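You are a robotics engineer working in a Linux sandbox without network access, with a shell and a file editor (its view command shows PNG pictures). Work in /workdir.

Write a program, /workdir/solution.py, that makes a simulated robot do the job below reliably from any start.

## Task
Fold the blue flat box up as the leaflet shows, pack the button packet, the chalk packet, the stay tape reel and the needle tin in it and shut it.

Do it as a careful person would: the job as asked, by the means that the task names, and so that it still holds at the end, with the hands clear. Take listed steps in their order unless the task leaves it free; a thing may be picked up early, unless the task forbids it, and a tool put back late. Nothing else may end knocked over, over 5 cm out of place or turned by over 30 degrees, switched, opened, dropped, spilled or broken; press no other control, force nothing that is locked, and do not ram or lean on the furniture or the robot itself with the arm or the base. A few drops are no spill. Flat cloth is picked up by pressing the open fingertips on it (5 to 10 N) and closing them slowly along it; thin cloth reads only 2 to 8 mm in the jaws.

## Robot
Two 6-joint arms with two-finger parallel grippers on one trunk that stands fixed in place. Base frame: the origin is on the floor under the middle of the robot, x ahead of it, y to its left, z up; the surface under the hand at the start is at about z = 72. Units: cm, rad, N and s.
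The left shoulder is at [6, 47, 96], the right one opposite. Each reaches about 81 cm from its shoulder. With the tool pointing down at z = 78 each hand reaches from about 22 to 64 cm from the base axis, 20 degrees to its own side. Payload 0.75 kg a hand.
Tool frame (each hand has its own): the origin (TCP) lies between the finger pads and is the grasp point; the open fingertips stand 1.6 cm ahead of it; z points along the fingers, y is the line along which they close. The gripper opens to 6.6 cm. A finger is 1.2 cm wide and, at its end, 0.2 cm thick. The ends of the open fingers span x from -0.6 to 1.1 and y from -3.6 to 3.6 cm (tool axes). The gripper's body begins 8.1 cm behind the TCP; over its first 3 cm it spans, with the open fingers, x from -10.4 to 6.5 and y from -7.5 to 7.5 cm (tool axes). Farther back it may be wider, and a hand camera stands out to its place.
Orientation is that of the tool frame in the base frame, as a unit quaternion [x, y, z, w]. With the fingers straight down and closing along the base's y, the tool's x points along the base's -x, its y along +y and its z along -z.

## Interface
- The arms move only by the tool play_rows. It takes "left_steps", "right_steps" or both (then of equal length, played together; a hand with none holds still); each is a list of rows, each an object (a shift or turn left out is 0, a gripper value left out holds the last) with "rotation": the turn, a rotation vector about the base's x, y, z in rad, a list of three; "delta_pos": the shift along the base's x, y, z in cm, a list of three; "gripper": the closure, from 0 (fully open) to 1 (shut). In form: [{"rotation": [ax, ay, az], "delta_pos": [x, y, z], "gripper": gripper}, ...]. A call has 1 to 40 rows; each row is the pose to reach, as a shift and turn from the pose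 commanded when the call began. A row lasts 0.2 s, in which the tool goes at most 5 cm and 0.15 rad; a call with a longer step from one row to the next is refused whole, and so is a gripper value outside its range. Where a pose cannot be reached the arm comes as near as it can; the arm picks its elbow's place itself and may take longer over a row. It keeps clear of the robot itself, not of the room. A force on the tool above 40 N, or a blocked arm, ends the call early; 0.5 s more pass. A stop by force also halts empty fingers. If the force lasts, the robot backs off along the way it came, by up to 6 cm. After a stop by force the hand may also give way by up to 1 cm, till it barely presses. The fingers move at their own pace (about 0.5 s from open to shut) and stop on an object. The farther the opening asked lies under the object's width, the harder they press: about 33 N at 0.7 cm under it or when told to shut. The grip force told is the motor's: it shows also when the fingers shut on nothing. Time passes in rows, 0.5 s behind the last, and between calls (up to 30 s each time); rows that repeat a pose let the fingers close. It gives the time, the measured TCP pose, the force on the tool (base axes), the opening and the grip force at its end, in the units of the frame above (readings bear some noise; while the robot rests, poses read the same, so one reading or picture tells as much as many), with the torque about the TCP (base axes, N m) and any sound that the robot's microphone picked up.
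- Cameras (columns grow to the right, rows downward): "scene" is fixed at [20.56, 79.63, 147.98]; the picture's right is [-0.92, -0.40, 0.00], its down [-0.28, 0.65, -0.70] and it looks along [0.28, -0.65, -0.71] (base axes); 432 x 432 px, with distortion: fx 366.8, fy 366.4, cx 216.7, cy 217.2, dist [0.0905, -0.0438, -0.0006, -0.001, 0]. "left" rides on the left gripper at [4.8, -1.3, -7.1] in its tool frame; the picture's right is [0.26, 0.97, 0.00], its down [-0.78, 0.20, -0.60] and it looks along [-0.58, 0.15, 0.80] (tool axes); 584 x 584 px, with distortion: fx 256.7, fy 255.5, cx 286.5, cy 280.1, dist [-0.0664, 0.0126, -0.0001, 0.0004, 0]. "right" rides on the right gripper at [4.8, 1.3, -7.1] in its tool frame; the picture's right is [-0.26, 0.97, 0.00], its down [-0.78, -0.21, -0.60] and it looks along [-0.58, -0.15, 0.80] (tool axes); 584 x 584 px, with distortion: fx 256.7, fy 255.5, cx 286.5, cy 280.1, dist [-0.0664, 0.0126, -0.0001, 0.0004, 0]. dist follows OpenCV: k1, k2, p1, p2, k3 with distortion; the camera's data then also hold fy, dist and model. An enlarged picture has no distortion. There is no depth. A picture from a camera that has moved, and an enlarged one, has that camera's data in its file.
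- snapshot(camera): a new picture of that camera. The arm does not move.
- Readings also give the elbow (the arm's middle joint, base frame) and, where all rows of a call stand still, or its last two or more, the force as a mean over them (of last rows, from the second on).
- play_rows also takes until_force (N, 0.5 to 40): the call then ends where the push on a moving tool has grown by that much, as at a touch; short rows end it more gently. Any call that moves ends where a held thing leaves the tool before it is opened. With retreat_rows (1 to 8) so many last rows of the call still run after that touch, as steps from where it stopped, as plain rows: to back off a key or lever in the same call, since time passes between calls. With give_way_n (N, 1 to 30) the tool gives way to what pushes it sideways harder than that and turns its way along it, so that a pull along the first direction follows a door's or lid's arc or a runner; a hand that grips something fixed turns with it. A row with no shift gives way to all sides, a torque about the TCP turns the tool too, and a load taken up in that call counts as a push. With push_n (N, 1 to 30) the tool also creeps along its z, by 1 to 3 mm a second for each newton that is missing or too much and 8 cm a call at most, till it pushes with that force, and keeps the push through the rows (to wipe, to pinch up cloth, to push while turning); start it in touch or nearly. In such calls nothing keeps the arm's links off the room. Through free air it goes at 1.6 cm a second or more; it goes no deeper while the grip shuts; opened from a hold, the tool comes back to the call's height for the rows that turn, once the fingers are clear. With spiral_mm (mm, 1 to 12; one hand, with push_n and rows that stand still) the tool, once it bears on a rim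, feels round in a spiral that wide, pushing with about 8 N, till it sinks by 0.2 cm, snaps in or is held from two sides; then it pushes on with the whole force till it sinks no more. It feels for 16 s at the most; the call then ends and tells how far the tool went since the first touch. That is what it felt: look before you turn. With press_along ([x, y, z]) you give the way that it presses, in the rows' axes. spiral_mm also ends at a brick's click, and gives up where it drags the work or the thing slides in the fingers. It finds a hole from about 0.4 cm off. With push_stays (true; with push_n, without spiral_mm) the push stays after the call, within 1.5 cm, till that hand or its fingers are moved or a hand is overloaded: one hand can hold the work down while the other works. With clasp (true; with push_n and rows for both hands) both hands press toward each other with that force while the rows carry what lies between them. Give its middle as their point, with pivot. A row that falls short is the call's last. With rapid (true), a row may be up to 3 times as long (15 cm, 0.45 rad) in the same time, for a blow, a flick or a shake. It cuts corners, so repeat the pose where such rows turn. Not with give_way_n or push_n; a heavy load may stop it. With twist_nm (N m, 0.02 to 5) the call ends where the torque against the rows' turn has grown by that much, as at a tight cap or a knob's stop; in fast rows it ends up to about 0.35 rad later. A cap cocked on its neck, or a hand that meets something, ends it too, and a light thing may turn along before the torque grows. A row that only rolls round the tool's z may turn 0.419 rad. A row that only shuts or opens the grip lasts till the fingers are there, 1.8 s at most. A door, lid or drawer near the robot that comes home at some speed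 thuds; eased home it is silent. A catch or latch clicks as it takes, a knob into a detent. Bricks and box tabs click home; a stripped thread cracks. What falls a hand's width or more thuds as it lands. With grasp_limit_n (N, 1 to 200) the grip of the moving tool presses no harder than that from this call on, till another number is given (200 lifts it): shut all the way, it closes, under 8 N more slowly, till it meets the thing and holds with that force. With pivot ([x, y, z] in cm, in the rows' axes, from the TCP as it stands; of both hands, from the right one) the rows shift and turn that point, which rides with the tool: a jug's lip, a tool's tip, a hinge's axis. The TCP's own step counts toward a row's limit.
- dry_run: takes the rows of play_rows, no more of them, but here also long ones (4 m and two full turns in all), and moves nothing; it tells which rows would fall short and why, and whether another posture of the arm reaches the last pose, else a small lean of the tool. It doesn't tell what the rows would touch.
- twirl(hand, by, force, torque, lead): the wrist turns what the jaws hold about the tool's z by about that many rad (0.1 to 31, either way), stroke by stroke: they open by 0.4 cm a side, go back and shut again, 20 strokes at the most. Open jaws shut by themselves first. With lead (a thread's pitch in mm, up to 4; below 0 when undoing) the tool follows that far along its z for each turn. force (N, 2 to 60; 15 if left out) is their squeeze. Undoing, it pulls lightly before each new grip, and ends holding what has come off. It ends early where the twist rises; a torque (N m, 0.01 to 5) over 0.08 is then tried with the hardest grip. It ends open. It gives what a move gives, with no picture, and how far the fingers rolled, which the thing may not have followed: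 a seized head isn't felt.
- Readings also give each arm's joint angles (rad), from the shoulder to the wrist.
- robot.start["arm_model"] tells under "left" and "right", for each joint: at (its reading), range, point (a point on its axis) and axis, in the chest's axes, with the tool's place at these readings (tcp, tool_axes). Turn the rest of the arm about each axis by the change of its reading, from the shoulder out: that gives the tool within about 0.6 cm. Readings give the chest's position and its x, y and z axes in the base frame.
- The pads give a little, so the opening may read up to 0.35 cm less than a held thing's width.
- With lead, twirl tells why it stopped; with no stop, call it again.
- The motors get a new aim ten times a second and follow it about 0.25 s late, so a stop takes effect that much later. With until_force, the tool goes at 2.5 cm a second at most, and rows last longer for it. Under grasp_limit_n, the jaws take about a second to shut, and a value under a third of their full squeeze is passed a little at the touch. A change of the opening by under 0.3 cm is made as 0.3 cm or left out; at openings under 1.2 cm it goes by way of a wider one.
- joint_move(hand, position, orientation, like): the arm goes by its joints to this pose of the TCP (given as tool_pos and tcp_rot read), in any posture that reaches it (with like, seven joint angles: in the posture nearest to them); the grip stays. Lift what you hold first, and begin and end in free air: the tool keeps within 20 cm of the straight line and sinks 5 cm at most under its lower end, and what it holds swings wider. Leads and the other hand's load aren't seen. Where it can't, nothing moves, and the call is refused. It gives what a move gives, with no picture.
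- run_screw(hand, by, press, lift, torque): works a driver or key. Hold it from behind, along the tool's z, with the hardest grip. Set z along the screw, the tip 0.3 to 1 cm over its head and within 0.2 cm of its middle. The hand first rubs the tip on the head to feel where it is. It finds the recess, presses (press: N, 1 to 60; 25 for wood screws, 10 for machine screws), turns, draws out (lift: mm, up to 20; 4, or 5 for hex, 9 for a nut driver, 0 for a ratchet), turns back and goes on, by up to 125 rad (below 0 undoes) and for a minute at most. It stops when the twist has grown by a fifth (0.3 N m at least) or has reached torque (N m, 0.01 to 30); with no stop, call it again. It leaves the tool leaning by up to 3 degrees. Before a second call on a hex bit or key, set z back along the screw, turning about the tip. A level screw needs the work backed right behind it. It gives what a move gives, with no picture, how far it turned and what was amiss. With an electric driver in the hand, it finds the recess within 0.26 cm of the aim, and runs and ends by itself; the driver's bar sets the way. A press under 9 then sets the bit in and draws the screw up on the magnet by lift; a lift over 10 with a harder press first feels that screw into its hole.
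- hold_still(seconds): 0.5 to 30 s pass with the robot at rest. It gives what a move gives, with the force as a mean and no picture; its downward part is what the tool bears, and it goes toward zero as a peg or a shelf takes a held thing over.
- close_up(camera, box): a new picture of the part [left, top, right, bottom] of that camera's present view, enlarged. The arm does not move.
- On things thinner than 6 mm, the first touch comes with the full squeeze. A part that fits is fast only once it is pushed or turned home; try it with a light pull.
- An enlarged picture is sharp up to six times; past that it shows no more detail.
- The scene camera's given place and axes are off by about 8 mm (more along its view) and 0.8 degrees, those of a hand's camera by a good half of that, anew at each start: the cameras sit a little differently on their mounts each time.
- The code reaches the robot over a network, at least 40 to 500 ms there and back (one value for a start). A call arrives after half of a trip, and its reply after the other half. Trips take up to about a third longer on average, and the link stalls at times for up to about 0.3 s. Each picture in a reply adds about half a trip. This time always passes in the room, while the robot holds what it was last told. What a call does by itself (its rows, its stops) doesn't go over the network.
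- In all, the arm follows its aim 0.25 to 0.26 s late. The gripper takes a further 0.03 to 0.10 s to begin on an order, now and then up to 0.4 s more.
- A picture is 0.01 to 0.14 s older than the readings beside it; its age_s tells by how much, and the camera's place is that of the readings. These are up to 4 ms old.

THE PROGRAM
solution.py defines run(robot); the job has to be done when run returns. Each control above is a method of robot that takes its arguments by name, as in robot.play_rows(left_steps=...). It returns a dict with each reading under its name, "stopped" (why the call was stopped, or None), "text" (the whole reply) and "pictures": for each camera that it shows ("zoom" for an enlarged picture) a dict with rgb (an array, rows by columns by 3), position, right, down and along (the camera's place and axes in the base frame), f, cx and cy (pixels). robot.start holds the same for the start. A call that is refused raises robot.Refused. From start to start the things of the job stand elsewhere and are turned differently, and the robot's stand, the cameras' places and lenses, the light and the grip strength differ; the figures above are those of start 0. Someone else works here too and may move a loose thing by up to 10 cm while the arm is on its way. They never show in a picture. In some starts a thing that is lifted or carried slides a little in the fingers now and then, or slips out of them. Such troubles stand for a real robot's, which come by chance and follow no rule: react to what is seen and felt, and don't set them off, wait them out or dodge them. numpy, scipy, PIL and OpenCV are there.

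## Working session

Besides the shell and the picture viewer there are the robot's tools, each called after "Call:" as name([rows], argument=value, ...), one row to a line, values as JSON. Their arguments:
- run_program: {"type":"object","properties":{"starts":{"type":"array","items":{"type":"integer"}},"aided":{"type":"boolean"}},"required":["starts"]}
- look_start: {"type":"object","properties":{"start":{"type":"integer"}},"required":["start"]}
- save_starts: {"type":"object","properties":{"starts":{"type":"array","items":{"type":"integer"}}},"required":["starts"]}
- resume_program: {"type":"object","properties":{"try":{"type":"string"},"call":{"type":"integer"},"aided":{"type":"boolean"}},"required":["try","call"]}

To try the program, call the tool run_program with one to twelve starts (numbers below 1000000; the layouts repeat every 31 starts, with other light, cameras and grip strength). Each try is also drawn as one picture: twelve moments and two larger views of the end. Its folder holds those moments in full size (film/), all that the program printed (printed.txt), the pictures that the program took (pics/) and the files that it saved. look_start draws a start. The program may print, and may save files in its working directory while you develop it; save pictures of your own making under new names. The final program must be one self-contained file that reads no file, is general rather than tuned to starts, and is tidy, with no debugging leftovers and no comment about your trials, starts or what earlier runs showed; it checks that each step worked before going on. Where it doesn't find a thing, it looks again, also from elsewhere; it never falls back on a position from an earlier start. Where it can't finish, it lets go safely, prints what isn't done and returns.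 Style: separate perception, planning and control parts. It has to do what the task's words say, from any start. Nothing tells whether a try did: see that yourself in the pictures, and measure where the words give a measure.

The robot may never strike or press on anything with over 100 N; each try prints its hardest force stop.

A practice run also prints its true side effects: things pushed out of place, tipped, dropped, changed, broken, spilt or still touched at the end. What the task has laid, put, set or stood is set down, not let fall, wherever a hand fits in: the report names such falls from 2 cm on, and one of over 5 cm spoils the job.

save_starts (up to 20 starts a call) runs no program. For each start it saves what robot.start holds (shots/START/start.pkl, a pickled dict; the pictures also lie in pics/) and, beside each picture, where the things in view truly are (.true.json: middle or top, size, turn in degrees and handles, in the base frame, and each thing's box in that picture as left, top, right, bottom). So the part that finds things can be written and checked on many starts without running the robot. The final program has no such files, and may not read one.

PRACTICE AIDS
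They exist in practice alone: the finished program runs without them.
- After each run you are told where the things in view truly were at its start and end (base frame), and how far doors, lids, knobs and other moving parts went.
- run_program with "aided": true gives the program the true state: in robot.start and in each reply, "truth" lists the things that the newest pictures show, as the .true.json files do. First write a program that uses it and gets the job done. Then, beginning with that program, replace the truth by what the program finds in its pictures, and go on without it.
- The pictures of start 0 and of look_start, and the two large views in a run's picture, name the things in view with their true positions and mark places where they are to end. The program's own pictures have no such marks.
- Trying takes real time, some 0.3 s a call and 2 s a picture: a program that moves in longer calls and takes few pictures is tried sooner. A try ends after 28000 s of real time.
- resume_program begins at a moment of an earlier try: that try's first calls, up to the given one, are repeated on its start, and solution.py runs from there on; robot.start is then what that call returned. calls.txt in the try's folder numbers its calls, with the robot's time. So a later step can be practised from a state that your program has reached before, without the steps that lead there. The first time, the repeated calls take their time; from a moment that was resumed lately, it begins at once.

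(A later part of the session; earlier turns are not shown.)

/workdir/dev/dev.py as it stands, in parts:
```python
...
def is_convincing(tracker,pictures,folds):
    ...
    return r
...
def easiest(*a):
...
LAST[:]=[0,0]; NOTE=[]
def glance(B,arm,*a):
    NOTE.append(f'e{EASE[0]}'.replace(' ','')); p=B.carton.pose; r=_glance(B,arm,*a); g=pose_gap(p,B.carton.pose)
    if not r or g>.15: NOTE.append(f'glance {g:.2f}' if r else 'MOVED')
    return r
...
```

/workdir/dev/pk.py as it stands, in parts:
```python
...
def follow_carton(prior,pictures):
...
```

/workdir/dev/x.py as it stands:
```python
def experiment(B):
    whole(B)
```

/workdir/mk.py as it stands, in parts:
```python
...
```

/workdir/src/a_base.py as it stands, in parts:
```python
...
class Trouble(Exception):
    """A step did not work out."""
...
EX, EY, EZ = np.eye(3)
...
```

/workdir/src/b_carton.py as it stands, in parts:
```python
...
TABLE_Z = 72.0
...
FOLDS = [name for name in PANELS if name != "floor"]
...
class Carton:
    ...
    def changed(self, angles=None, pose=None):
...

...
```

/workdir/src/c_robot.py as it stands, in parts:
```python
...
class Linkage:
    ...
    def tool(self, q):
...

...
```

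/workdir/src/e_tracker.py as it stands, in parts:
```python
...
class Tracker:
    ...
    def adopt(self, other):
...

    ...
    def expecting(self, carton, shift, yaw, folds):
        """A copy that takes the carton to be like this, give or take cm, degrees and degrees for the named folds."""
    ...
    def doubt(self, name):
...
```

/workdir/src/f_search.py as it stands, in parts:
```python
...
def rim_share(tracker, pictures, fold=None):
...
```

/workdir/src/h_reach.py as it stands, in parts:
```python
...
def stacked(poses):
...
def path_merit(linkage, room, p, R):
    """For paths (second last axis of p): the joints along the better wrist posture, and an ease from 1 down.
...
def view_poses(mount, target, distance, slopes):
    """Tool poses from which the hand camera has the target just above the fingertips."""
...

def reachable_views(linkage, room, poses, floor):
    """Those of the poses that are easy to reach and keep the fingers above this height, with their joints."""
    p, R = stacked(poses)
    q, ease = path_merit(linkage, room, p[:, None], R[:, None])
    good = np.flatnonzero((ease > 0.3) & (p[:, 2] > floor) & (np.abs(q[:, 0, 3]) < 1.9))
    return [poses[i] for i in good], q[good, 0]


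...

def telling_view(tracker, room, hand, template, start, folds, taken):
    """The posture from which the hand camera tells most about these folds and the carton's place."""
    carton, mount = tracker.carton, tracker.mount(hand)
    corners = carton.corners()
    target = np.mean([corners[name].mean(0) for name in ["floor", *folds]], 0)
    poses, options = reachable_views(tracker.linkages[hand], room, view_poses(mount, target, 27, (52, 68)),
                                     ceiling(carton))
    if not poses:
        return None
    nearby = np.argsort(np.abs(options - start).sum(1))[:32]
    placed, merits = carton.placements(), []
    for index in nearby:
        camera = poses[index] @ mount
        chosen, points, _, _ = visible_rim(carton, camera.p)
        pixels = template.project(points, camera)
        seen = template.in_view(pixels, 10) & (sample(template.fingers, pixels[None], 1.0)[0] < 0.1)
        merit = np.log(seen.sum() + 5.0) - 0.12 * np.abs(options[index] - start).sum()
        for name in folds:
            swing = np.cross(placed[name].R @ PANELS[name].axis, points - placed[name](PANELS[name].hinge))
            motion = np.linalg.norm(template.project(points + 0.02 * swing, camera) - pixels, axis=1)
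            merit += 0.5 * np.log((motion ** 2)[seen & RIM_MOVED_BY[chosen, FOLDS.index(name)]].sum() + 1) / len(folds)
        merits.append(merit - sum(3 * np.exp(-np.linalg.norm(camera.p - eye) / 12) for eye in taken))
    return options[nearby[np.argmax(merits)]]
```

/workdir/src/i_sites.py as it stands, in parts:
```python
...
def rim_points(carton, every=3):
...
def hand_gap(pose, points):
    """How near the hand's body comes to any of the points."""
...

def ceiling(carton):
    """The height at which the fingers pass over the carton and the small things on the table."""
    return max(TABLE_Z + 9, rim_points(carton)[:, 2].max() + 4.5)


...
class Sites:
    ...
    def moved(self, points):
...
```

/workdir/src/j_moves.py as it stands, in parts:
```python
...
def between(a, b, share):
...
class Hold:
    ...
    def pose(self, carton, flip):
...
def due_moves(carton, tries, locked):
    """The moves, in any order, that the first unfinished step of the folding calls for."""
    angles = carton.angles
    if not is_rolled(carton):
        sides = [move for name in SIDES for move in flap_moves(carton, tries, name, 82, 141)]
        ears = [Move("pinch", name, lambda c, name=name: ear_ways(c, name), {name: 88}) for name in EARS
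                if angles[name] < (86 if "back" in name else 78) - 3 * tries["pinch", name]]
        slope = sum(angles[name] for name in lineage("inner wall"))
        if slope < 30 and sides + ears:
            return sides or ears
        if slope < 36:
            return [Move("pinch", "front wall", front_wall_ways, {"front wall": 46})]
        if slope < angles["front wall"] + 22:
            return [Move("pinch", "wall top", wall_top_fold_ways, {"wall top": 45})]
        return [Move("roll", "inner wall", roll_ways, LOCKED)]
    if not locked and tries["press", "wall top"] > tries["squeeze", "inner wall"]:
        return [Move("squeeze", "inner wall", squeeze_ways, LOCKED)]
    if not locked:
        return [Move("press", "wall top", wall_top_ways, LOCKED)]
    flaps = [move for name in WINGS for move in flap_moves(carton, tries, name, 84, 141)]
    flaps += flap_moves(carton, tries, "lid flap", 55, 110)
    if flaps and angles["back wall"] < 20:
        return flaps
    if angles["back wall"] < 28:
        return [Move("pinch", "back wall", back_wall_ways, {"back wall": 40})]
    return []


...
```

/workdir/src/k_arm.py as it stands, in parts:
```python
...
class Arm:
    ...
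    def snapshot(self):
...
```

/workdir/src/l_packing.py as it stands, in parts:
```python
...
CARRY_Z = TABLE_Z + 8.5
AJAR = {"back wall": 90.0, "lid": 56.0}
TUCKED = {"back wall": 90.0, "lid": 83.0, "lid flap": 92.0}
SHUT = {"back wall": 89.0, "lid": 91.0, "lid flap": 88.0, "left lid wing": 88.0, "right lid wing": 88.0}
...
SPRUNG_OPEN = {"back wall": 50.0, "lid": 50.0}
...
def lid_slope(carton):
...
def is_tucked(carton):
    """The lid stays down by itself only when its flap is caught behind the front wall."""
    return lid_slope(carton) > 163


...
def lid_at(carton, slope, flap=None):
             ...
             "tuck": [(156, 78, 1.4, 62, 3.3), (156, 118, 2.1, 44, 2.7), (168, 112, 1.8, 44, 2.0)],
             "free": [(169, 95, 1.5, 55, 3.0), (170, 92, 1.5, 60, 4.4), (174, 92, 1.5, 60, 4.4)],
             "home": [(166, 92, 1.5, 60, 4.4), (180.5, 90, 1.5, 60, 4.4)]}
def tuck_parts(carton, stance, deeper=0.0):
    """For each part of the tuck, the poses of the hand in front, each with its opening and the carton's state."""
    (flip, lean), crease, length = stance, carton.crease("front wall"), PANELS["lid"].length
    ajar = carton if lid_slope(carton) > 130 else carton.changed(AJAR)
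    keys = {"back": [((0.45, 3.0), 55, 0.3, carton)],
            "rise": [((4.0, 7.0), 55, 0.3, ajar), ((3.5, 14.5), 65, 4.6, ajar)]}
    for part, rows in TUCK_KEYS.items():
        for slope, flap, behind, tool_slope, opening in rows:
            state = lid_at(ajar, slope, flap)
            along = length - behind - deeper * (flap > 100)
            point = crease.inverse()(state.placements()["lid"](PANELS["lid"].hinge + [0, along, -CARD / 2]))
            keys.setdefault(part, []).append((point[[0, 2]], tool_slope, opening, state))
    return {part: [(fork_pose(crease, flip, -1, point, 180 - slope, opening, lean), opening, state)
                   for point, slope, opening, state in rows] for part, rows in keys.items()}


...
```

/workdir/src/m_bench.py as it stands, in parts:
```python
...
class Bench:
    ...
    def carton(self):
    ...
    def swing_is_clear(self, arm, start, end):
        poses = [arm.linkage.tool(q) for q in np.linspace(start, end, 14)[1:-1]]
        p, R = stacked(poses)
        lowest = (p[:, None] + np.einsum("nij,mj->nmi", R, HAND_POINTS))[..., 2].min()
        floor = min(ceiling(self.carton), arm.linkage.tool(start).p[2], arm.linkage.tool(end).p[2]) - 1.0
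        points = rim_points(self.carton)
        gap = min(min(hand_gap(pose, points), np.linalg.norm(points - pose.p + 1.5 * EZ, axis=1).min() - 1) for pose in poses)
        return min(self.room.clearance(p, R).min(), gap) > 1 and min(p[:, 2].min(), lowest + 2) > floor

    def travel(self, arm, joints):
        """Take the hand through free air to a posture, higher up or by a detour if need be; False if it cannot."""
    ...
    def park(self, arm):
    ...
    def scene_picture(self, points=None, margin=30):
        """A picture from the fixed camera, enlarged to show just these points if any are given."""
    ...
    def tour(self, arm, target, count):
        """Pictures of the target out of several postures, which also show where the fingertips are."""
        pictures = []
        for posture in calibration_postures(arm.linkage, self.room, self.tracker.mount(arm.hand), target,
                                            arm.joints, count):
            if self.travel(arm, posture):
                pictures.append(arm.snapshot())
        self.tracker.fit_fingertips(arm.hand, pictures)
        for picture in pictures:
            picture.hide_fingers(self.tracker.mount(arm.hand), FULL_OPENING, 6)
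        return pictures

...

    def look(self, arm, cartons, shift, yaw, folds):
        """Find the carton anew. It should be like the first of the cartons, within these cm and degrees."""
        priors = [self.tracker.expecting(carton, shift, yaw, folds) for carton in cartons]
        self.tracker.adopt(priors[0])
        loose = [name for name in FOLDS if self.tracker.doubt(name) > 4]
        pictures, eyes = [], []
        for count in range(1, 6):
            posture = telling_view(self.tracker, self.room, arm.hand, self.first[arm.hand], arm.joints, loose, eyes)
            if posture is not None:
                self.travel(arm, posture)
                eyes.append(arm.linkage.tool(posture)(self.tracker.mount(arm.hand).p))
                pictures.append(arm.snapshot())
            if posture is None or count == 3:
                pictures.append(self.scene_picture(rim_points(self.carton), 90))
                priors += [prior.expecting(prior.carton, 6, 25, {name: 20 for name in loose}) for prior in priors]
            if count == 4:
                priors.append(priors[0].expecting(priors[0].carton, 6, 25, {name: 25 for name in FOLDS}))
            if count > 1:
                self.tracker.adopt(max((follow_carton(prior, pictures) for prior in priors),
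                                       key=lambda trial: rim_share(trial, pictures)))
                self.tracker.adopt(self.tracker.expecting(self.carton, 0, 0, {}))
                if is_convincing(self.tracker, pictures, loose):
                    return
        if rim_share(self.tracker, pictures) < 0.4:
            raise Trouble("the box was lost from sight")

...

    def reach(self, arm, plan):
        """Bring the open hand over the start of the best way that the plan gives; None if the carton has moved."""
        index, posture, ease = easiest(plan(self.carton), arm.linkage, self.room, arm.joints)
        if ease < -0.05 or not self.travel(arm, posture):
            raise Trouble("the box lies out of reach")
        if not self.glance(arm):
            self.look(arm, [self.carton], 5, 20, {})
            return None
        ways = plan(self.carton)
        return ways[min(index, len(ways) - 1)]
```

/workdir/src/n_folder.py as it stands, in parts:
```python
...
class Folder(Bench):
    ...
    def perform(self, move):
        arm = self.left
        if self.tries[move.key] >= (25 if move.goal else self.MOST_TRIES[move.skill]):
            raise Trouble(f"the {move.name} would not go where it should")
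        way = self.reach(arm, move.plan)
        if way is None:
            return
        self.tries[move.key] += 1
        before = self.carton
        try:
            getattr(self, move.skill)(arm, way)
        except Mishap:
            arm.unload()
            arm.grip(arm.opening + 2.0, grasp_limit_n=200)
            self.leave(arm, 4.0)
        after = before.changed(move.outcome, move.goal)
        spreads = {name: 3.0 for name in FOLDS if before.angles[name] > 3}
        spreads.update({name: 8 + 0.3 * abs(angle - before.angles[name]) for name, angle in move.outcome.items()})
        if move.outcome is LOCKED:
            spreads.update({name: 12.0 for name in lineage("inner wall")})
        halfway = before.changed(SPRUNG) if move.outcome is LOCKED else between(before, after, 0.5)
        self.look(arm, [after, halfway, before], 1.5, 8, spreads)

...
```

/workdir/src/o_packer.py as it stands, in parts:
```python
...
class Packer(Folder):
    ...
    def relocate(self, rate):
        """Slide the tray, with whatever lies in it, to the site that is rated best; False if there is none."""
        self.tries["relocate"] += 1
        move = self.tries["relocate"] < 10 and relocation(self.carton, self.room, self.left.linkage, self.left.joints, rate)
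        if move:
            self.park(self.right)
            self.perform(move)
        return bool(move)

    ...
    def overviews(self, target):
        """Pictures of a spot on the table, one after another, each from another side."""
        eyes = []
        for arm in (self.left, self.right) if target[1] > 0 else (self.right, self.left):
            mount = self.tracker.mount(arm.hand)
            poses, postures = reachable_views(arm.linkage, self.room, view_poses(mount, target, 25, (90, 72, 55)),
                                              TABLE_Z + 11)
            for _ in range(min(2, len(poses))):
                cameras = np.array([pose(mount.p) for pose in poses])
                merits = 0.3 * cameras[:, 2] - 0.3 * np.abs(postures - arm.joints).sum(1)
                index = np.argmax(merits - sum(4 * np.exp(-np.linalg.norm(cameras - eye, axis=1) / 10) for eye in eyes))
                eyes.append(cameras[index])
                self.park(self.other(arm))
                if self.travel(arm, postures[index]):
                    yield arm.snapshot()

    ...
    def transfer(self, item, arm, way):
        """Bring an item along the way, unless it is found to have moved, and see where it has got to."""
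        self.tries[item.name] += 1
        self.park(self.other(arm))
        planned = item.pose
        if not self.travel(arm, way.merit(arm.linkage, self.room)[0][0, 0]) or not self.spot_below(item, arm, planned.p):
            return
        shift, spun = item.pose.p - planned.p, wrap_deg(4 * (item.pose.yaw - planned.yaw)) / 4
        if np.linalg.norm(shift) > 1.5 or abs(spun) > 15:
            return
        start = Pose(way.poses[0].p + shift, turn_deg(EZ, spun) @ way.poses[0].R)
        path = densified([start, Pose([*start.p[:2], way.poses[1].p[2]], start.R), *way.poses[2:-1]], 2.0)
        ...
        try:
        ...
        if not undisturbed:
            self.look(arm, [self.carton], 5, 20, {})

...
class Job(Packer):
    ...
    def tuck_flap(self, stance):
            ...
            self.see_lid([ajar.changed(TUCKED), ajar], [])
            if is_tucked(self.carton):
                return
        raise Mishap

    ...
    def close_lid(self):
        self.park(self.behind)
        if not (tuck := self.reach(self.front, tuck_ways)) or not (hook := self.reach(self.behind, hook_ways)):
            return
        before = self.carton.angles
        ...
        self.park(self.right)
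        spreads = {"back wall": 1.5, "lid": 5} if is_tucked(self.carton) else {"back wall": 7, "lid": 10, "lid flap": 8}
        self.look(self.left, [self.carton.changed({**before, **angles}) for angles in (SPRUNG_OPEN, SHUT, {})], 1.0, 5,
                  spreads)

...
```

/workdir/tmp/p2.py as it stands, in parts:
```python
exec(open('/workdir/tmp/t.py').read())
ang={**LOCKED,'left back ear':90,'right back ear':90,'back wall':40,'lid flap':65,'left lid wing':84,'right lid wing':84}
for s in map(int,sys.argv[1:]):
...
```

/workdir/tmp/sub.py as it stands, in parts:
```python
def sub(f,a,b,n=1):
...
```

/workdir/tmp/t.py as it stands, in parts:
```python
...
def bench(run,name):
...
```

View /workdir/tmp/s.png

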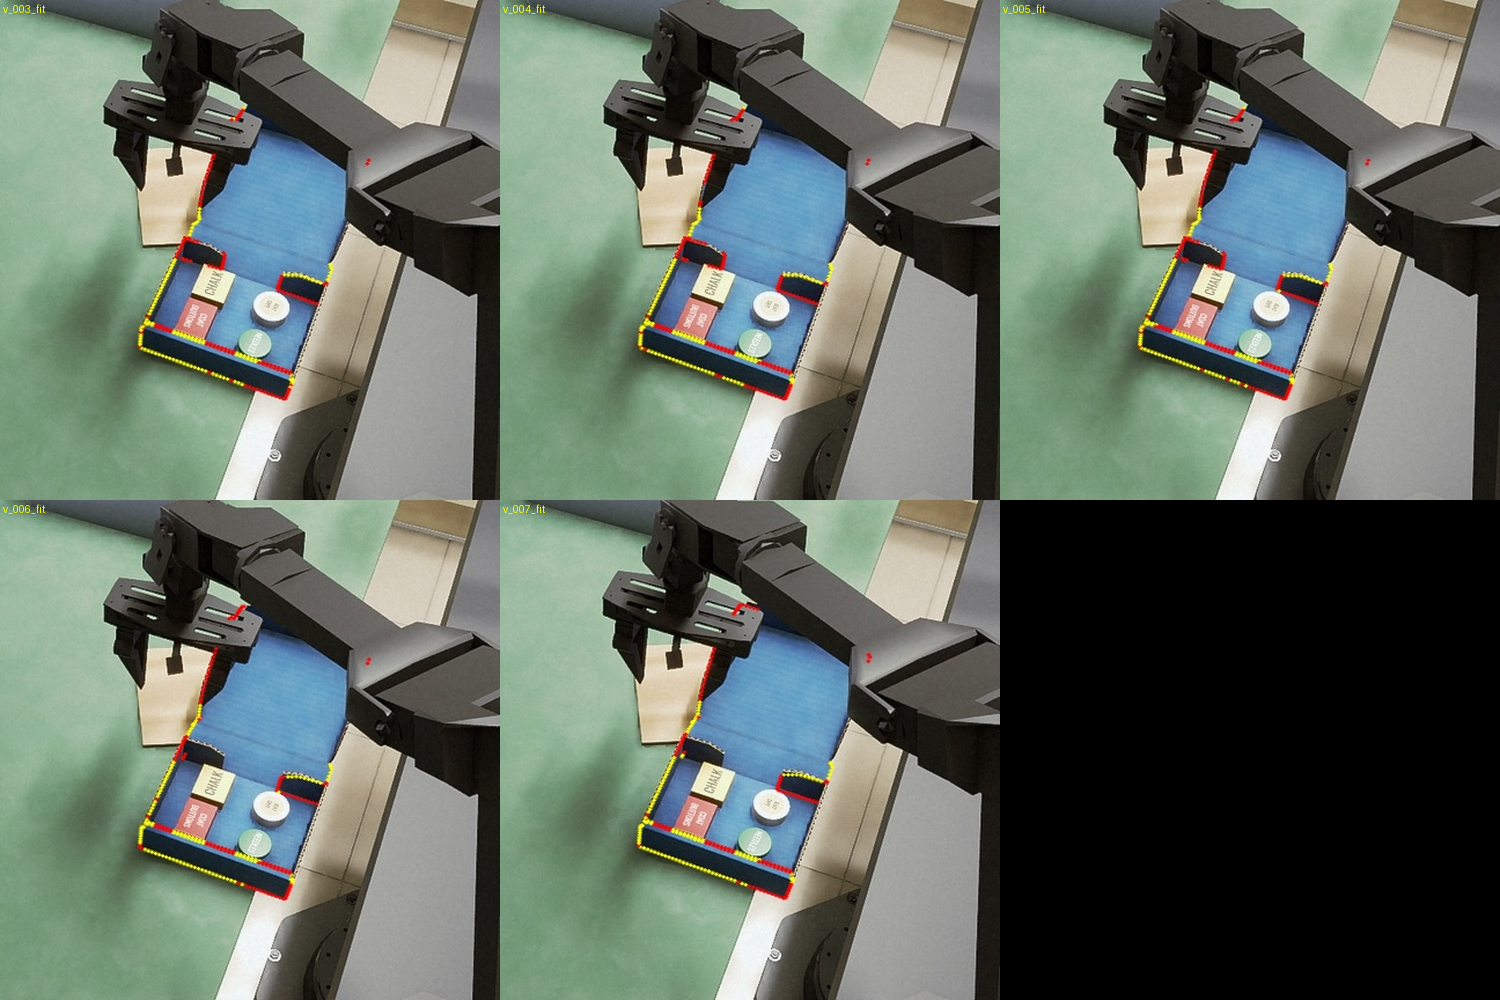

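```bash
cd /workdir; cat > tmp/e.py <<'E'
exec(open('/workdir/tmp/sub.py').read())
f='h_reach.py'
between(f,'def reachable_views','def telling_view','''def reachable_views(tracker, room, hand, target, distance, slopes, floor):
    """Easy poses, with their joints, that show the target and keep the fingers off the carton and above the floor.

    If there are only a few at this distance, those from farther off are added.
    """
    rim, views = rim_points(tracker.carton), []
    for farther in (0, 5, 10):
        poses = view_poses(tracker.mount(hand), target, distance + farther, slopes)
        p, R = stacked(poses)
        q, ease = path_merit(tracker.linkages[hand], room, p[:, None], R[:, None])
        good = np.flatnonzero((ease > 0.3) & (p[:, 2] > floor) & (np.abs(q[:, 0, 3]) < 1.9))
        views += [(poses[i], q[i, 0]) for i in good if tool_gap(poses[i], rim) > 2.0]
        if len(views) > 9:
            break
    return [pose for pose, _ in views], np.array([q for _, q in views]).reshape(-1, 6)


def calibration_postures(tracker, room, hand, target, start, count):
    """Postures that show the target and differ from each other as much as may be, in a handy order."""
    _, options = reachable_views(tracker, room, hand, target, 28, (50, 70), TABLE_Z + 12)
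    options = options[np.abs(options[:, 5]) < 2.4]
    chosen, weights = [start], np.array([2, 2, 2, 1, 2, 0.7])
    for _ in range(min(count, len(options))):
        gaps = np.min([np.linalg.norm((options - q) * weights, axis=1) for q in chosen], 0)
        chosen.append(options[gaps.argmax()])
    return sorted(chosen[1:], key=lambda q: q[3] + 0.3 * q[5])


''')
sub(f,'''reachable_views(tracker.linkages[hand], room, view_poses(mount, target, 27, (52, 68)),
                                     ceiling(carton))''','''reachable_views(tracker, room, hand, target, 27, (52, 68), ceiling(carton))''')
sub('i_sites.py','''def ceiling(carton):''','''def tool_gap(pose, points):
    """How near the hand's body or its fingers come to any of the points."""
    return min(hand_gap(pose, points), np.linalg.norm(points - pose.p + 1.5 * EZ, axis=1).min() - 1)


def ceiling(carton):''')
f='m_bench.py'
sub(f,'''        gap = min(min(hand_gap(pose, points), np.linalg.norm(points - pose.p + 1.5 * EZ, axis=1).min() - 1) for pose in poses)''','''        gap = min(tool_gap(pose, points) for pose in poses)''')
sub(f,'''calibration_postures(arm.linkage, self.room, self.tracker.mount(arm.hand), target,
                                            arm.joints, count):''','''calibration_postures(self.tracker, self.room, arm.hand, target, arm.joints, count):''')
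between(f,'    def look(self','    def glance','''    def look(self, cartons, shift, yaw, folds):
        """Find the carton anew. It should be like the first of the cartons, within these cm and degrees.

        While the pictures do not convince, more are taken and wider guesses are let in, each with a handicap.
        """
        self.park(self.right)
        priors = [(self.tracker.expecting(carton, shift, yaw, folds), 0.0) for carton in cartons]
        self.tracker.adopt(priors[0][0])
        loose = [name for name in FOLDS if self.tracker.doubt(name) > 4]
        arm, pictures, eyes = self.left, [], []
        for count in range(1, 6):
            posture = telling_view(self.tracker, self.room, arm.hand, self.first[arm.hand], arm.joints, loose, eyes)
            if posture is not None:
                self.travel(arm, posture)
                eyes.append(arm.linkage.tool(posture)(self.tracker.mount(arm.hand).p))
                pictures.append(arm.snapshot())
            if posture is None or count == 3:
                self.park(arm)
                pictures.append(self.scene_picture(rim_points(self.carton), 90))
            if count == 3:
                priors += [(prior.expecting(prior.carton, 6, 25, dict.fromkeys(loose, 20)), 0.02) for prior, _ in priors]
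            if count == 4:
                priors.append((priors[0][0].expecting(cartons[0], 6, 25, dict.fromkeys(FOLDS, 25)), 0.08))
            if count > 1:
                trials = [(follow_carton(prior, pictures), handicap) for prior, handicap in priors]
                best, _ = max(trials, key=lambda trial: rim_share(trial[0], pictures) - trial[1])
                self.tracker.adopt(best.expecting(best.carton, 0, 0, {}))
                if is_convincing(self.tracker, pictures, loose):
                    return
        if rim_share(self.tracker, pictures) < 0.4:
            raise Trouble("the box was lost from sight")

''')
between(f,'    def reach(self',None,'''    def reach(self, arm, plan, witnesses=()):
        """Bring the open hand over the start of the best way that the plan gives; None if the carton has moved.

        Where this hand's camera leaves that in doubt, those of the witnesses may settle it.
        """
        index, posture, ease = easiest(plan(self.carton), arm.linkage, self.room, arm.joints)
        if ease < -0.05 or not self.travel(arm, posture):
            raise Trouble("the box lies out of reach")
        if not any(self.glance(looker) for looker in (arm, *witnesses)):
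            self.look([self.carton], 5, 20, {})
            return None
        ways = plan(self.carton)
        return ways[min(index, len(ways) - 1)]
''')
sub('n_folder.py','self.look(arm, [after','self.look([after')
f='o_packer.py'
sub(f,'self.look(arm, [self','self.look([self')
sub(f,'''        self.park(self.right)
        spreads =''','''        spreads =''')
sub(f,'''        self.look(self.left, [self.carton.changed({**before, **angles}) for angles in (SPRUNG_OPEN, SHUT, {})], 1.0, 5,
                  spreads)''','''        self.look([self.carton.changed({**before, **angles}) for angles in (SPRUNG_OPEN, SHUT, {})], 1.0, 5, spreads)''')
sub(f,'''            self.park(self.right)
            self.look(self.left, ''','''            self.look(''')
sub(f,'''                self.park(self.right)
                self.look(self.left, ''','''                self.look(''')
sub(f,'''        if not (tuck := self.reach(self.front, tuck_ways)) or not (hook := self.reach(self.behind, hook_ways)):
            return''','''        tuck = self.reach(self.front, tuck_ways)
        hook = tuck and self.reach(self.behind, hook_ways, [self.front])
        if not hook:
            return''')
between(f,'''        for arm in (self.left, self.right) if target[1] > 0''','''            for _ in range(min(2''','''        for arm in (self.right, self.left) if target[1] < 0 and self.tries["calibrate"] else (self.left, self.right):
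            mount = self.tracker.mount(arm.hand)
            poses, postures = reachable_views(self.tracker, self.room, arm.hand, target, 25, (90, 72, 55), TABLE_Z + 11)
''')
sub(f,'''            if is_tucked(self.carton):
                return
        raise Mishap''','''            if is_tucked(self.carton):
                return
        raise Mishap''')
f='l_packing.py'
sub(f,'lid_slope(carton) > 163','lid_slope(carton) > 166')
sub(f,'(174, 92, 1.5, 60, 4.4)],','(178, 92, 1.5, 60, 4.4)],')
sub(f,'''            state = lid_at(ajar, slope, flap)''','''            state = lid_at(ajar, max(slope, min(lid_slope(ajar), 165) * (part == "tuck")), flap)''')
f='j_moves.py'
sub(f,'{"front wall": 46}','{"front wall": 51}')
sub(f,'{"wall top": 45}','{"front wall": 44, "wall top": 55}')
E
python3 tmp/e.py; grep -n "look(" src/*.py dev/pk.py dev/dev.py | cut -c1-140; python3 - <<'E'
exec(open('/workdir/tmp/t.py').read())
B=bench('79s68','c39'); B.tracker.carton=B.carton.changed({'back wall':37,'lid':0,'lid flap':64,'left back ear':88})
for h in('left','right'):
  for a in((B.carton.pose.p,27,(52,68),ceiling(B.carton)),(B.carton.pose([0,2,3]),28,(50,70),84),(B.carton.pose.p,25,(90,72,55),83)):
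    t=time.time(); p,q=reachable_views(B.tracker,B.room,h,*a); print(h,len(p),np.array([np.linalg.norm(x(B.tracker.mount(h).p)-a[0]) for x in p]).round().mean(),round(time.time()-t,2))
E
```

```text
src/m_bench.py:119:    def look(self, cartons, shift, yaw, folds):
src/m_bench.py:173:            self.look([self.carton], 5, 20, {})
src/n_folder.py:51:        self.look([after, halfway, before], 1.5, 8, spreads)
src/o_packer.py:166:            self.look([self.carton], 5, 20, {})
src/o_packer.py:296:        self.look([self.carton.changed({**before, **angles}) for angles in (SPRUNG_OPEN, SHUT, {})], 1.0, 5, spreads)
src/o_packer.py:304:            self.look([self.carton], 1.0, 5, {"lid": 5})
src/o_packer.py:328:                self.look([self.carton], 5, 20, {name: 10 for name in FOLDS if self.carton.angles[name] > 3})
left 49 32.0 0.03
left 73 28.0 0.02
left 111 25.0 0.03
right 23 35.69565217391305 0.04
right 14 28.0 0.01
right 18 28.333333333333332 0.03
```

```bash
cd /workdir; ./mk.py dev/pk.py,dev/x.py; python3 -m pyflakes solution.py 2>/dev/null | head; OMP_NUM_THREADS=1 python3 tmp/p2.py 12; ls runs | tail -24 | tr '\n' ' '
```

```text
12  bu:l15 e0.65 z8  ch:l15 e0.68 z8  ne:l0 e0.89 z8  st:l0 e0.65 z8 | >(54,9,153) ((-1, -24), 0.52) ((1, 0, 135), 0.36) 22s
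059_start47 060_start33 060_start47 061_start33 062_start47 063_start47 064_start47 065_start47 066_start47 067_start47 068_start47 069_start33 070_start62 070_start67 071_start67 072_start67 073_start67 074_start67 075_start67 076_start67 077_start67 078_start67 079_start68 079_start72 
```

Call:
run_program(starts=[74,71,63,79], aided=true)

```text
start 74: the program ran to its end; ended at 1803 s after 881 calls; force stops 0; side effects: none; picture: runs/080_start74/film.png
truly, at the start (base frame, cm): blue flat box middle [27.1, 32.8, 72.1], turned -71.0 degrees; button packet middle [26.9, 8.6, 73.6], turned -101.0 degrees; blue flat box inside top [27.3, 32.9, 72.3], turned -71.0 degrees; chalk packet middle [33.7, -1.4, 73.6], turned -101.0 degrees; stay tape reel middle [25.3, 0.2, 73.6], turned -101.0 degrees; needle tin middle [35.3, 7.0, 73.6], turned -101.0 degrees; trimmings board middle [30.3, 3.6, 72.4], turned -101.0 degrees; blue flat box right front ear middle [21.5, 18.7, 72.1], turned to -0.0 degrees (shut 90.0, open 0.0); blue flat box right side middle [31.0, 22.0, 72.1], turned to 0.0 degrees (shut 90.0, open 0.0); blue flat box back wall middle [36.3, 36.1, 72.1], turned to -0.0 degrees (shut 90.0, open 0.0); blue flat box right back ear middle [40.1, 25.2, 72.1], turned to 0.0 degrees (shut 90.0, open 0.0); blue flat box left back ear middle [32.5, 46.9, 72.1], turned to 0.0 degrees (shut 90.0, open 0.0); blue flat box left side middle [23.3, 43.7, 72.1], turned to 0.0 degrees (shut 90.0, open 0.0); blue flat box lid middle [45.1, 39.2, 72.1], turned to -0.0 degrees (shut 90.0, open 0.0); blue flat box front wall middle [17.9, 29.6, 72.1], turned to -0.0 degrees (shut 90.0, open 0.0); blue flat box left lid wing middle [41.9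, 49.2, 72.1], turned to 0.0 degrees (shut 90.0, open 0.0)
truly, at the end (base frame, cm): blue flat box middle [34.9, 38.7, 72.1], turned -26.0 degrees; button packet middle [25.8, 9.7, 73.6], turned -101.0 degrees; blue flat box inside top [35.0, 38.9, 72.3], turned -26.0 degrees; chalk packet middle [40.0, 40.5, 73.1], turned 64.0 degrees; stay tape reel middle [24.3, 1.1, 73.6], turned -101.0 degrees; needle tin middle [30.6, 38.6, 73.1], turned 112.0 degrees; blue flat box right front ear middle [37.4, 29.6, 74.5], turned to 89.6 degrees (shut 90.0, open 0.0); blue flat box wall top middle [31.8, 32.3, 76.9], turned to 89.3 degrees (shut 90.0, open 0.0); blue flat box right side middle [43.1, 34.7, 74.5], turned to 89.3 degrees (shut 90.0, open 0.0); blue flat box front wall middle [31.6, 32.0, 74.5], turned to 89.4 degrees (shut 90.0, open 0.0); blue flat box inner wall middle [31.9, 32.7, 74.5], turned to 89.9 degrees (shut 90.0, open 0.0); blue flat box right back ear middle [43.9, 42.2, 74.5], turned to 89.4 degrees (shut 90.0, open 0.0); blue flat box left side middle [26.6, 42.7, 74.5], turned to 89.3 degrees (shut 90.0, open 0.0); blue flat box back wall middle [38.9, 47.0, 73.7], turned to 39.5 degrees (shut 90.0, open 0.0); blue flat box right lid wing middle [49.7, 48.7, 81.1], turned to 84.3 degrees (shut 90.0, open 0.0); trimmings board middle [29.2, 4.7, 72.4], turned -101.0 degrees
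truly, parts that move: blue flat box right front ear turns from 90 (shut) to 0 (open) degrees: -0 at the start, -8.3 to 145.5 on the way, 89.6 at the end; blue flat box right side turns from 90 (shut) to 0 (open) degrees: 0 at the start, 0 to 140.1 on the way, 89.3 at the end; blue flat box back wall turns from 90 (shut) to 0 (open) degrees: -0 at the start, -1.4 to 87.1 on the way, 39.5 at the end; blue flat box right back ear turns from 90 (shut) to 0 (open) degrees: 0 at the start, -8.6 to 151.8 on the way, 89.4 at the end; blue flat box left back ear turns from 90 (shut) to 0 (open) degrees: 0 at the start, -9.3 to 150.7 on the way, 89.1 at the end; blue flat box left side turns from 90 (shut) to 0 (open) degrees: 0 at the start, 0 to 140.5 on the way, 89.3 at the end; blue flat box lid turns from 90 (shut) to 0 (open) degrees: -0 at the start, -0.2 to 12.1 on the way, -0.2 at the end; blue flat box front wall turns from 90 (shut) to 0 (open) degrees: -0 at the start, -0 to 91 on the way, 89.4 at the end

start 71: the program ran to its end; ended at 1368 s after 658 calls; force stops 1, the hardest at 41 N; side effects: none; picture: runs/080_start71/film.png
truly, at the start (base frame, cm): blue flat box middle [50.0, 28.4, 72.1], turned 4.0 degrees; button packet middle [41.4, -10.0, 73.6], turned 4.0 degrees; blue flat box inside top [50.0, 28.5, 72.3], turned 4.0 degrees; chalk packet middle [49.4, -0.9, 73.6], turned 4.0 degrees; stay tape reel middle [50.0, -9.5, 73.6], turned 4.0 degrees; needle tin middle [40.8, -1.4, 73.6], turned 4.0 degrees; trimmings board middle [45.4, -5.5, 72.4], turned 4.0 degrees; blue flat box left front ear middle [39.3, 17.5, 72.1], turned to -0.0 degrees (shut 90.0, open 0.0); blue flat box left side middle [38.6, 27.5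, 72.1], turned to 0.0 degrees (shut 90.0, open 0.0); blue flat box inner wall middle [51.2, 13.3, 72.1], turned to 0.0 degrees (shut 90.0, open 0.0); blue flat box wall top middle [51.0, 15.9, 72.1], turned to -0.0 degrees (shut 90.0, open 0.0); blue flat box front wall middle [50.8, 18.6, 72.1], turned to -0.0 degrees (shut 90.0, open 0.0); blue flat box left back ear middle [37.8, 37.2, 72.1], turned to 0.0 degrees (shut 90.0, open 0.0); blue flat box back wall middle [49.3, 38.1, 72.1], turned to -0.0 degrees (shut 90.0, open 0.0); blue flat box right front ear middle [62.3, 19.3, 72.1], turned to -0.0 degrees (shut 90.0, open 0.0)
truly, at the end (base frame, cm): blue flat box middle [37.4, 34.9, 72.2], turned 157.0 degrees; button packet middle [41.4, -10.0, 73.6], turned 4.0 degrees; blue flat box inside top [37.3, 34.8, 72.3], turned 157.0 degrees; chalk packet middle [49.4, -0.9, 73.6], turned 4.0 degrees; stay tape reel middle [50.0, -9.5, 73.6], turned 4.0 degrees; needle tin middle [40.8, -1.4, 73.6], turned 4.0 degrees; blue flat box inner wall middle [42.1, 46.1, 76.4], turned to 17.0 degrees (shut 90.0, open 0.0); blue flat box left front ear middle [46.1, 39.0, 74.8], turned to 87.9 degrees (shut 90.0, open 0.0); blue flat box wall top middle [42.1, 46.0, 73.8], turned to 58.1 degrees (shut 90.0, open 0.0); blue flat box front wall middle [41.2, 43.9, 72.8], turned to 15.9 degrees (shut 90.0, open 0.0); blue flat box right front ear middle [34.2, 44.1, 74.8], turned to 87.0 degrees (shut 90.0, open 0.0); blue flat box left side middle [46.0, 31.3, 74.5], turned to 84.5 degrees (shut 90.0, open 0.0); blue flat box right side middle [28.7, 38.6, 74.5], turned to 83.9 degrees (shut 90.0, open 0.0); blue flat box left back ear middle [40.7, 25.6, 74.7], turned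 to 84.5 degrees (shut 90.0, open 0.0); blue flat box right back ear middle [28.3, 30.8, 74.8], turned to 83.6 degrees (shut 90.0, open 0.0); blue flat box back wall middle [33.6, 25.9, 72.2], turned to -0.1 degrees (shut 90.0, open 0.0)
truly, parts that move: blue flat box left front ear turns from 90 (shut) to 0 (open) degrees: -0 at the start, -10.6 to 148.1 on the way, 87.9 at the end; blue flat box left side turns from 90 (shut) to 0 (open) degrees: 0 at the start, 0 to 141.2 on the way, 84.5 at the end; blue flat box inner wall turns from 90 (shut) to 0 (open) degrees: 0 at the start, 0 to 42.3 on the way, 17 at the end; blue flat box wall top turns from 90 (shut) to 0 (open) degrees: -0 at the start, -0 to 99.2 on the way, 58.1 at the end; blue flat box front wall turns from 90 (shut) to 0 (open) degrees: -0 at the start, -0 to 89.9 on the way, 15.9 at the end; blue flat box left back ear turns from 90 (shut) to 0 (open) degrees: 0 at the start, -10.9 to 149.9 on the way, 84.5 at the end; blue flat box back wall turns from 90 (shut) to 0 (open) degrees: -0 at the start, -1.8 to 2.7 on the way, -0.1 at the end; blue flat box right front ear turns from 90 (shut) to 0 (open) degrees: -0 at the start, -8.4 to 147 on the way, 87 at the end

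start 63: the program ran to its end; ended at 2525 s after 1155 calls; force stops 7, the hardest at 47 N; side effects: none; picture: runs/080_start63/film.png
truly, at the start (base frame, cm): blue flat box middle [29.0, 11.5, 72.1], turned -90.0 degrees; button packet middle [34.9, -15.9, 73.6], turned -68.0 degrees; blue flat box inside top [29.2, 11.5, 72.3], turned -90.0 degrees; chalk packet middle [46.1, -20.7, 73.6], turned -68.0 degrees; stay tape reel middle [38.1, -23.9, 73.6], turned -68.0 degrees; needle tin middle [42.9, -12.7, 73.6], turned -68.0 degrees; trimmings board middle [40.5, -18.3, 72.4], turned -68.0 degrees; blue flat box back wall middle [38.8, 11.6, 72.1], turned to -0.0 degrees (shut 90.0, open 0.0); blue flat box left side middle [28.9, 23.1, 72.1], turned to 0.0 degrees (shut 90.0, open 0.0); blue flat box left back ear middle [38.7, 23.1, 72.1], turned to 0.0 degrees (shut 90.0, open 0.0); blue flat box right side middle [29.0, 0.0, 72.1], turned to 0.0 degrees (shut 90.0, open 0.0); blue flat box right back ear middle [38.7, 0.1, 72.1], turned to 0.0 degrees (shut 90.0, open 0.0); blue flat box front wall middle [19.2, 11.5, 72.1], turned to -0.0 degrees (shut 90.0, open 0.0); blue flat box lid middle [48.0, 11.6, 72.1], turned to -0.0 degrees (shut 90.0, open 0.0); blue flat box wall top middle [16.5, 11.5, 72.1], turned to -0.0 degrees (shut 90.0, open 0.0); blue flat box left lid wing middle [48.3, 22.1, 72.1], turned to 0.0 degrees (shut 90.0, open 0.0)
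truly, at the end (base frame, cm): blue flat box middle [27.9, -3.2, 72.1], turned -35.0 degrees; button packet middle [22.4, -2.1, 73.1], turned -108.0 degrees; blue flat box inside top [28.0, -3.1, 72.3], turned -35.0 degrees; chalk packet middle [31.0, -7.2, 73.1], turned -36.0 degrees; stay tape reel middle [43.4, -22.0, 73.6], turned -64.0 degrees; needle tin middle [26.8, 2.1, 73.1], turned -13.0 degrees; blue flat box lid flap middle [36.5, 8.9, 89.8], turned to 60.7 degrees (shut 90.0, open 0.0); blue flat box lid middle [35.6, 7.7, 81.9], turned to 21.1 degrees (shut 90.0, open 0.0); blue flat box left lid wing middle [27.3, 11.7, 82.9], turned to 76.5 degrees (shut 90.0, open 0.0); blue flat box right lid wing middle [42.0, 1.4, 82.9], turned to 84.8 degrees (shut 90.0, open 0.0); blue flat box wall top middle [23.9, -9.1, 76.9], turned to 89.6 degrees (shut 90.0, open 0.0); blue flat box left back ear middle [26.6, 6.2, 74.5], turned to 92.3 degrees (shut 90.0, open 0.0); blue flat box back wall middle [33.1, 4.2, 73.9], turned to 46.0 degrees (shut 90.0, open 0.0); blue flat box left side middle [20.4, 2.0, 74.5], turned to 89.1 degrees (shut 90.0, open 0.0); blue flat box right back ear middle [37.3, -1.2, 74.5], turned to 91.2 degrees (shut 90.0, open 0.0); blue flat box inner wall middle [24.1, -8.8, 74.5], turned to 89.5 degrees (shut 90.0, open 0.0)
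truly, parts that move: blue flat box back wall turns from 90 (shut) to 0 (open) degrees: -0 at the start, -1.3 to 91.4 on the way, 46 at the end; blue flat box left side turns from 90 (shut) to 0 (open) degrees: 0 at the start, 0 to 140.5 on the way, 89.1 at the end; blue flat box left back ear turns from 90 (shut) to 0 (open) degrees: 0 at the start, -9.3 to 154.3 on the way, 92.3 at the end; blue flat box right side turns from 90 (shut) to 0 (open) degrees: 0 at the start, 0 to 139.6 on the way, 89.3 at the end; blue flat box right back ear turns from 90 (shut) to 0 (open) degrees: 0 at the start, -7.3 to 152.5 on the way, 91.2 at the end; blue flat box front wall turns from 90 (shut) to 0 (open) degrees: -0 at the start, -0 to 92.4 on the way, 89.4 at the end; blue flat box lid turns from 90 (shut) to 0 (open) degrees: -0 at the start, -0.5 to 42.1 on the way, 21.1 at the end; blue flat box wall top turns from 90 (shut) to 0 (open) degrees: -0 at the start, -0 to 98.4 on the way, 89.6 at the end

start 79: the program ran to its end; ended at 1877 s after 908 calls; force stops 0; side effects: none; picture: runs/080_start79/film.png
truly, at the start (base frame, cm): blue flat box middle [41.4, 20.6, 72.1], turned -23.0 degrees; button packet middle [41.0, -6.8, 73.6], turned -93.0 degrees; blue flat box inside top [41.5, 20.8, 72.3], turned -23.0 degrees; chalk packet middle [49.1, -15.9, 73.6], turned -93.0 degrees; stay tape reel middle [40.5, -15.4, 73.6], turned -93.0 degrees; needle tin middle [49.6, -7.3, 73.6], turned -93.0 degrees; trimmings board middle [45.1, -11.4, 72.4], turned -93.0 degrees; blue flat box left front ear middle [26.9, 16.0, 72.1], turned to -0.0 degrees (shut 90.0, open 0.0); blue flat box front wall middle [37.6, 11.6, 72.1], turned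 to -0.0 degrees (shut 90.0, open 0.0); blue flat box wall top middle [36.5, 9.2, 72.1], turned to -0.0 degrees (shut 90.0, open 0.0); blue flat box inner wall middle [35.5, 6.7, 72.1], turned to 0.0 degrees (shut 90.0, open 0.0); blue flat box left side middle [30.9, 25.2, 72.1], turned to 0.0 degrees (shut 90.0, open 0.0); work basket middle [59.5, -38.0, 76.5], turned 0.0 degrees; beige shorts middle [61.6, -37.3, 75.7], its own corners (two of the hem, then the upper outer ends) [[62.6, -32.8, 72.5], [49.6, -33.7, 72.5], [49.8, -44.1, 73.0], [64.6, -46.7, 72.6]], the middle of its top edge [54.0, -39.4, 72.5], 18% lying open; blue flat box right front ear middle [48.1, 6.9, 72.1], turned to -0.0 degrees (shut 90.0, open 0.0); blue flat box left back ear middle [34.7, 34.1, 72.1], turned to 0.0 degrees (shut 90.0, open 0.0)
truly, at the end (base frame, cm): blue flat box middle [31.2, 6.7, 72.1], turned -5.0 degrees; blue flat box inside top [31.2, 6.9, 72.3], turned -5.0 degrees; work basket middle [59.5, -38.0, 76.5], turned 0.0 degrees; beige shorts middle [61.6, -37.3, 75.7], its own corners (two of the hem, then the upper outer ends) [[62.6, -32.8, 72.5], [49.6, -33.7, 72.5], [49.8, -44.1, 73.0], [64.6, -46.7, 72.6]], the middle of its top edge [54.0, -39.4, 72.5], 18% lying open
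truly, parts that move: blue flat box left front ear turns from 90 (shut) to 0 (open) degrees: -0 at the start, -9.1 to 148.3 on the way, 89.6 at the end; blue flat box front wall turns from 90 (shut) to 0 (open) degrees: -0 at the start, -0.7 to 92.8 on the way, 89.4 at the end; blue flat box wall top turns from 90 (shut) to 0 (open) degrees: -0 at the start, -0 to 97.5 on the way, 88.5 at the end; blue flat box inner wall turns from 90 (shut) to 0 (open) degrees: 0 at the start, 0 to 104.8 on the way, 90.6 at the end; blue flat box left side turns from 90 (shut) to 0 (open) degrees: 0 at the start, 0 to 140.5 on the way, 89.2 at the end; blue flat box right front ear turns from 90 (shut) to 0 (open) degrees: -0 at the start, -10.9 to 150.6 on the way, 89.6 at the end; blue flat box left back ear turns from 90 (shut) to 0 (open) degrees: 0 at the start, -9.4 to 151.2 on the way, 89.4 at the end; blue flat box back wall turns from 90 (shut) to 0 (open) degrees: -0 at the start, -1.2 to 90.5 on the way, 87.3 at the end
```

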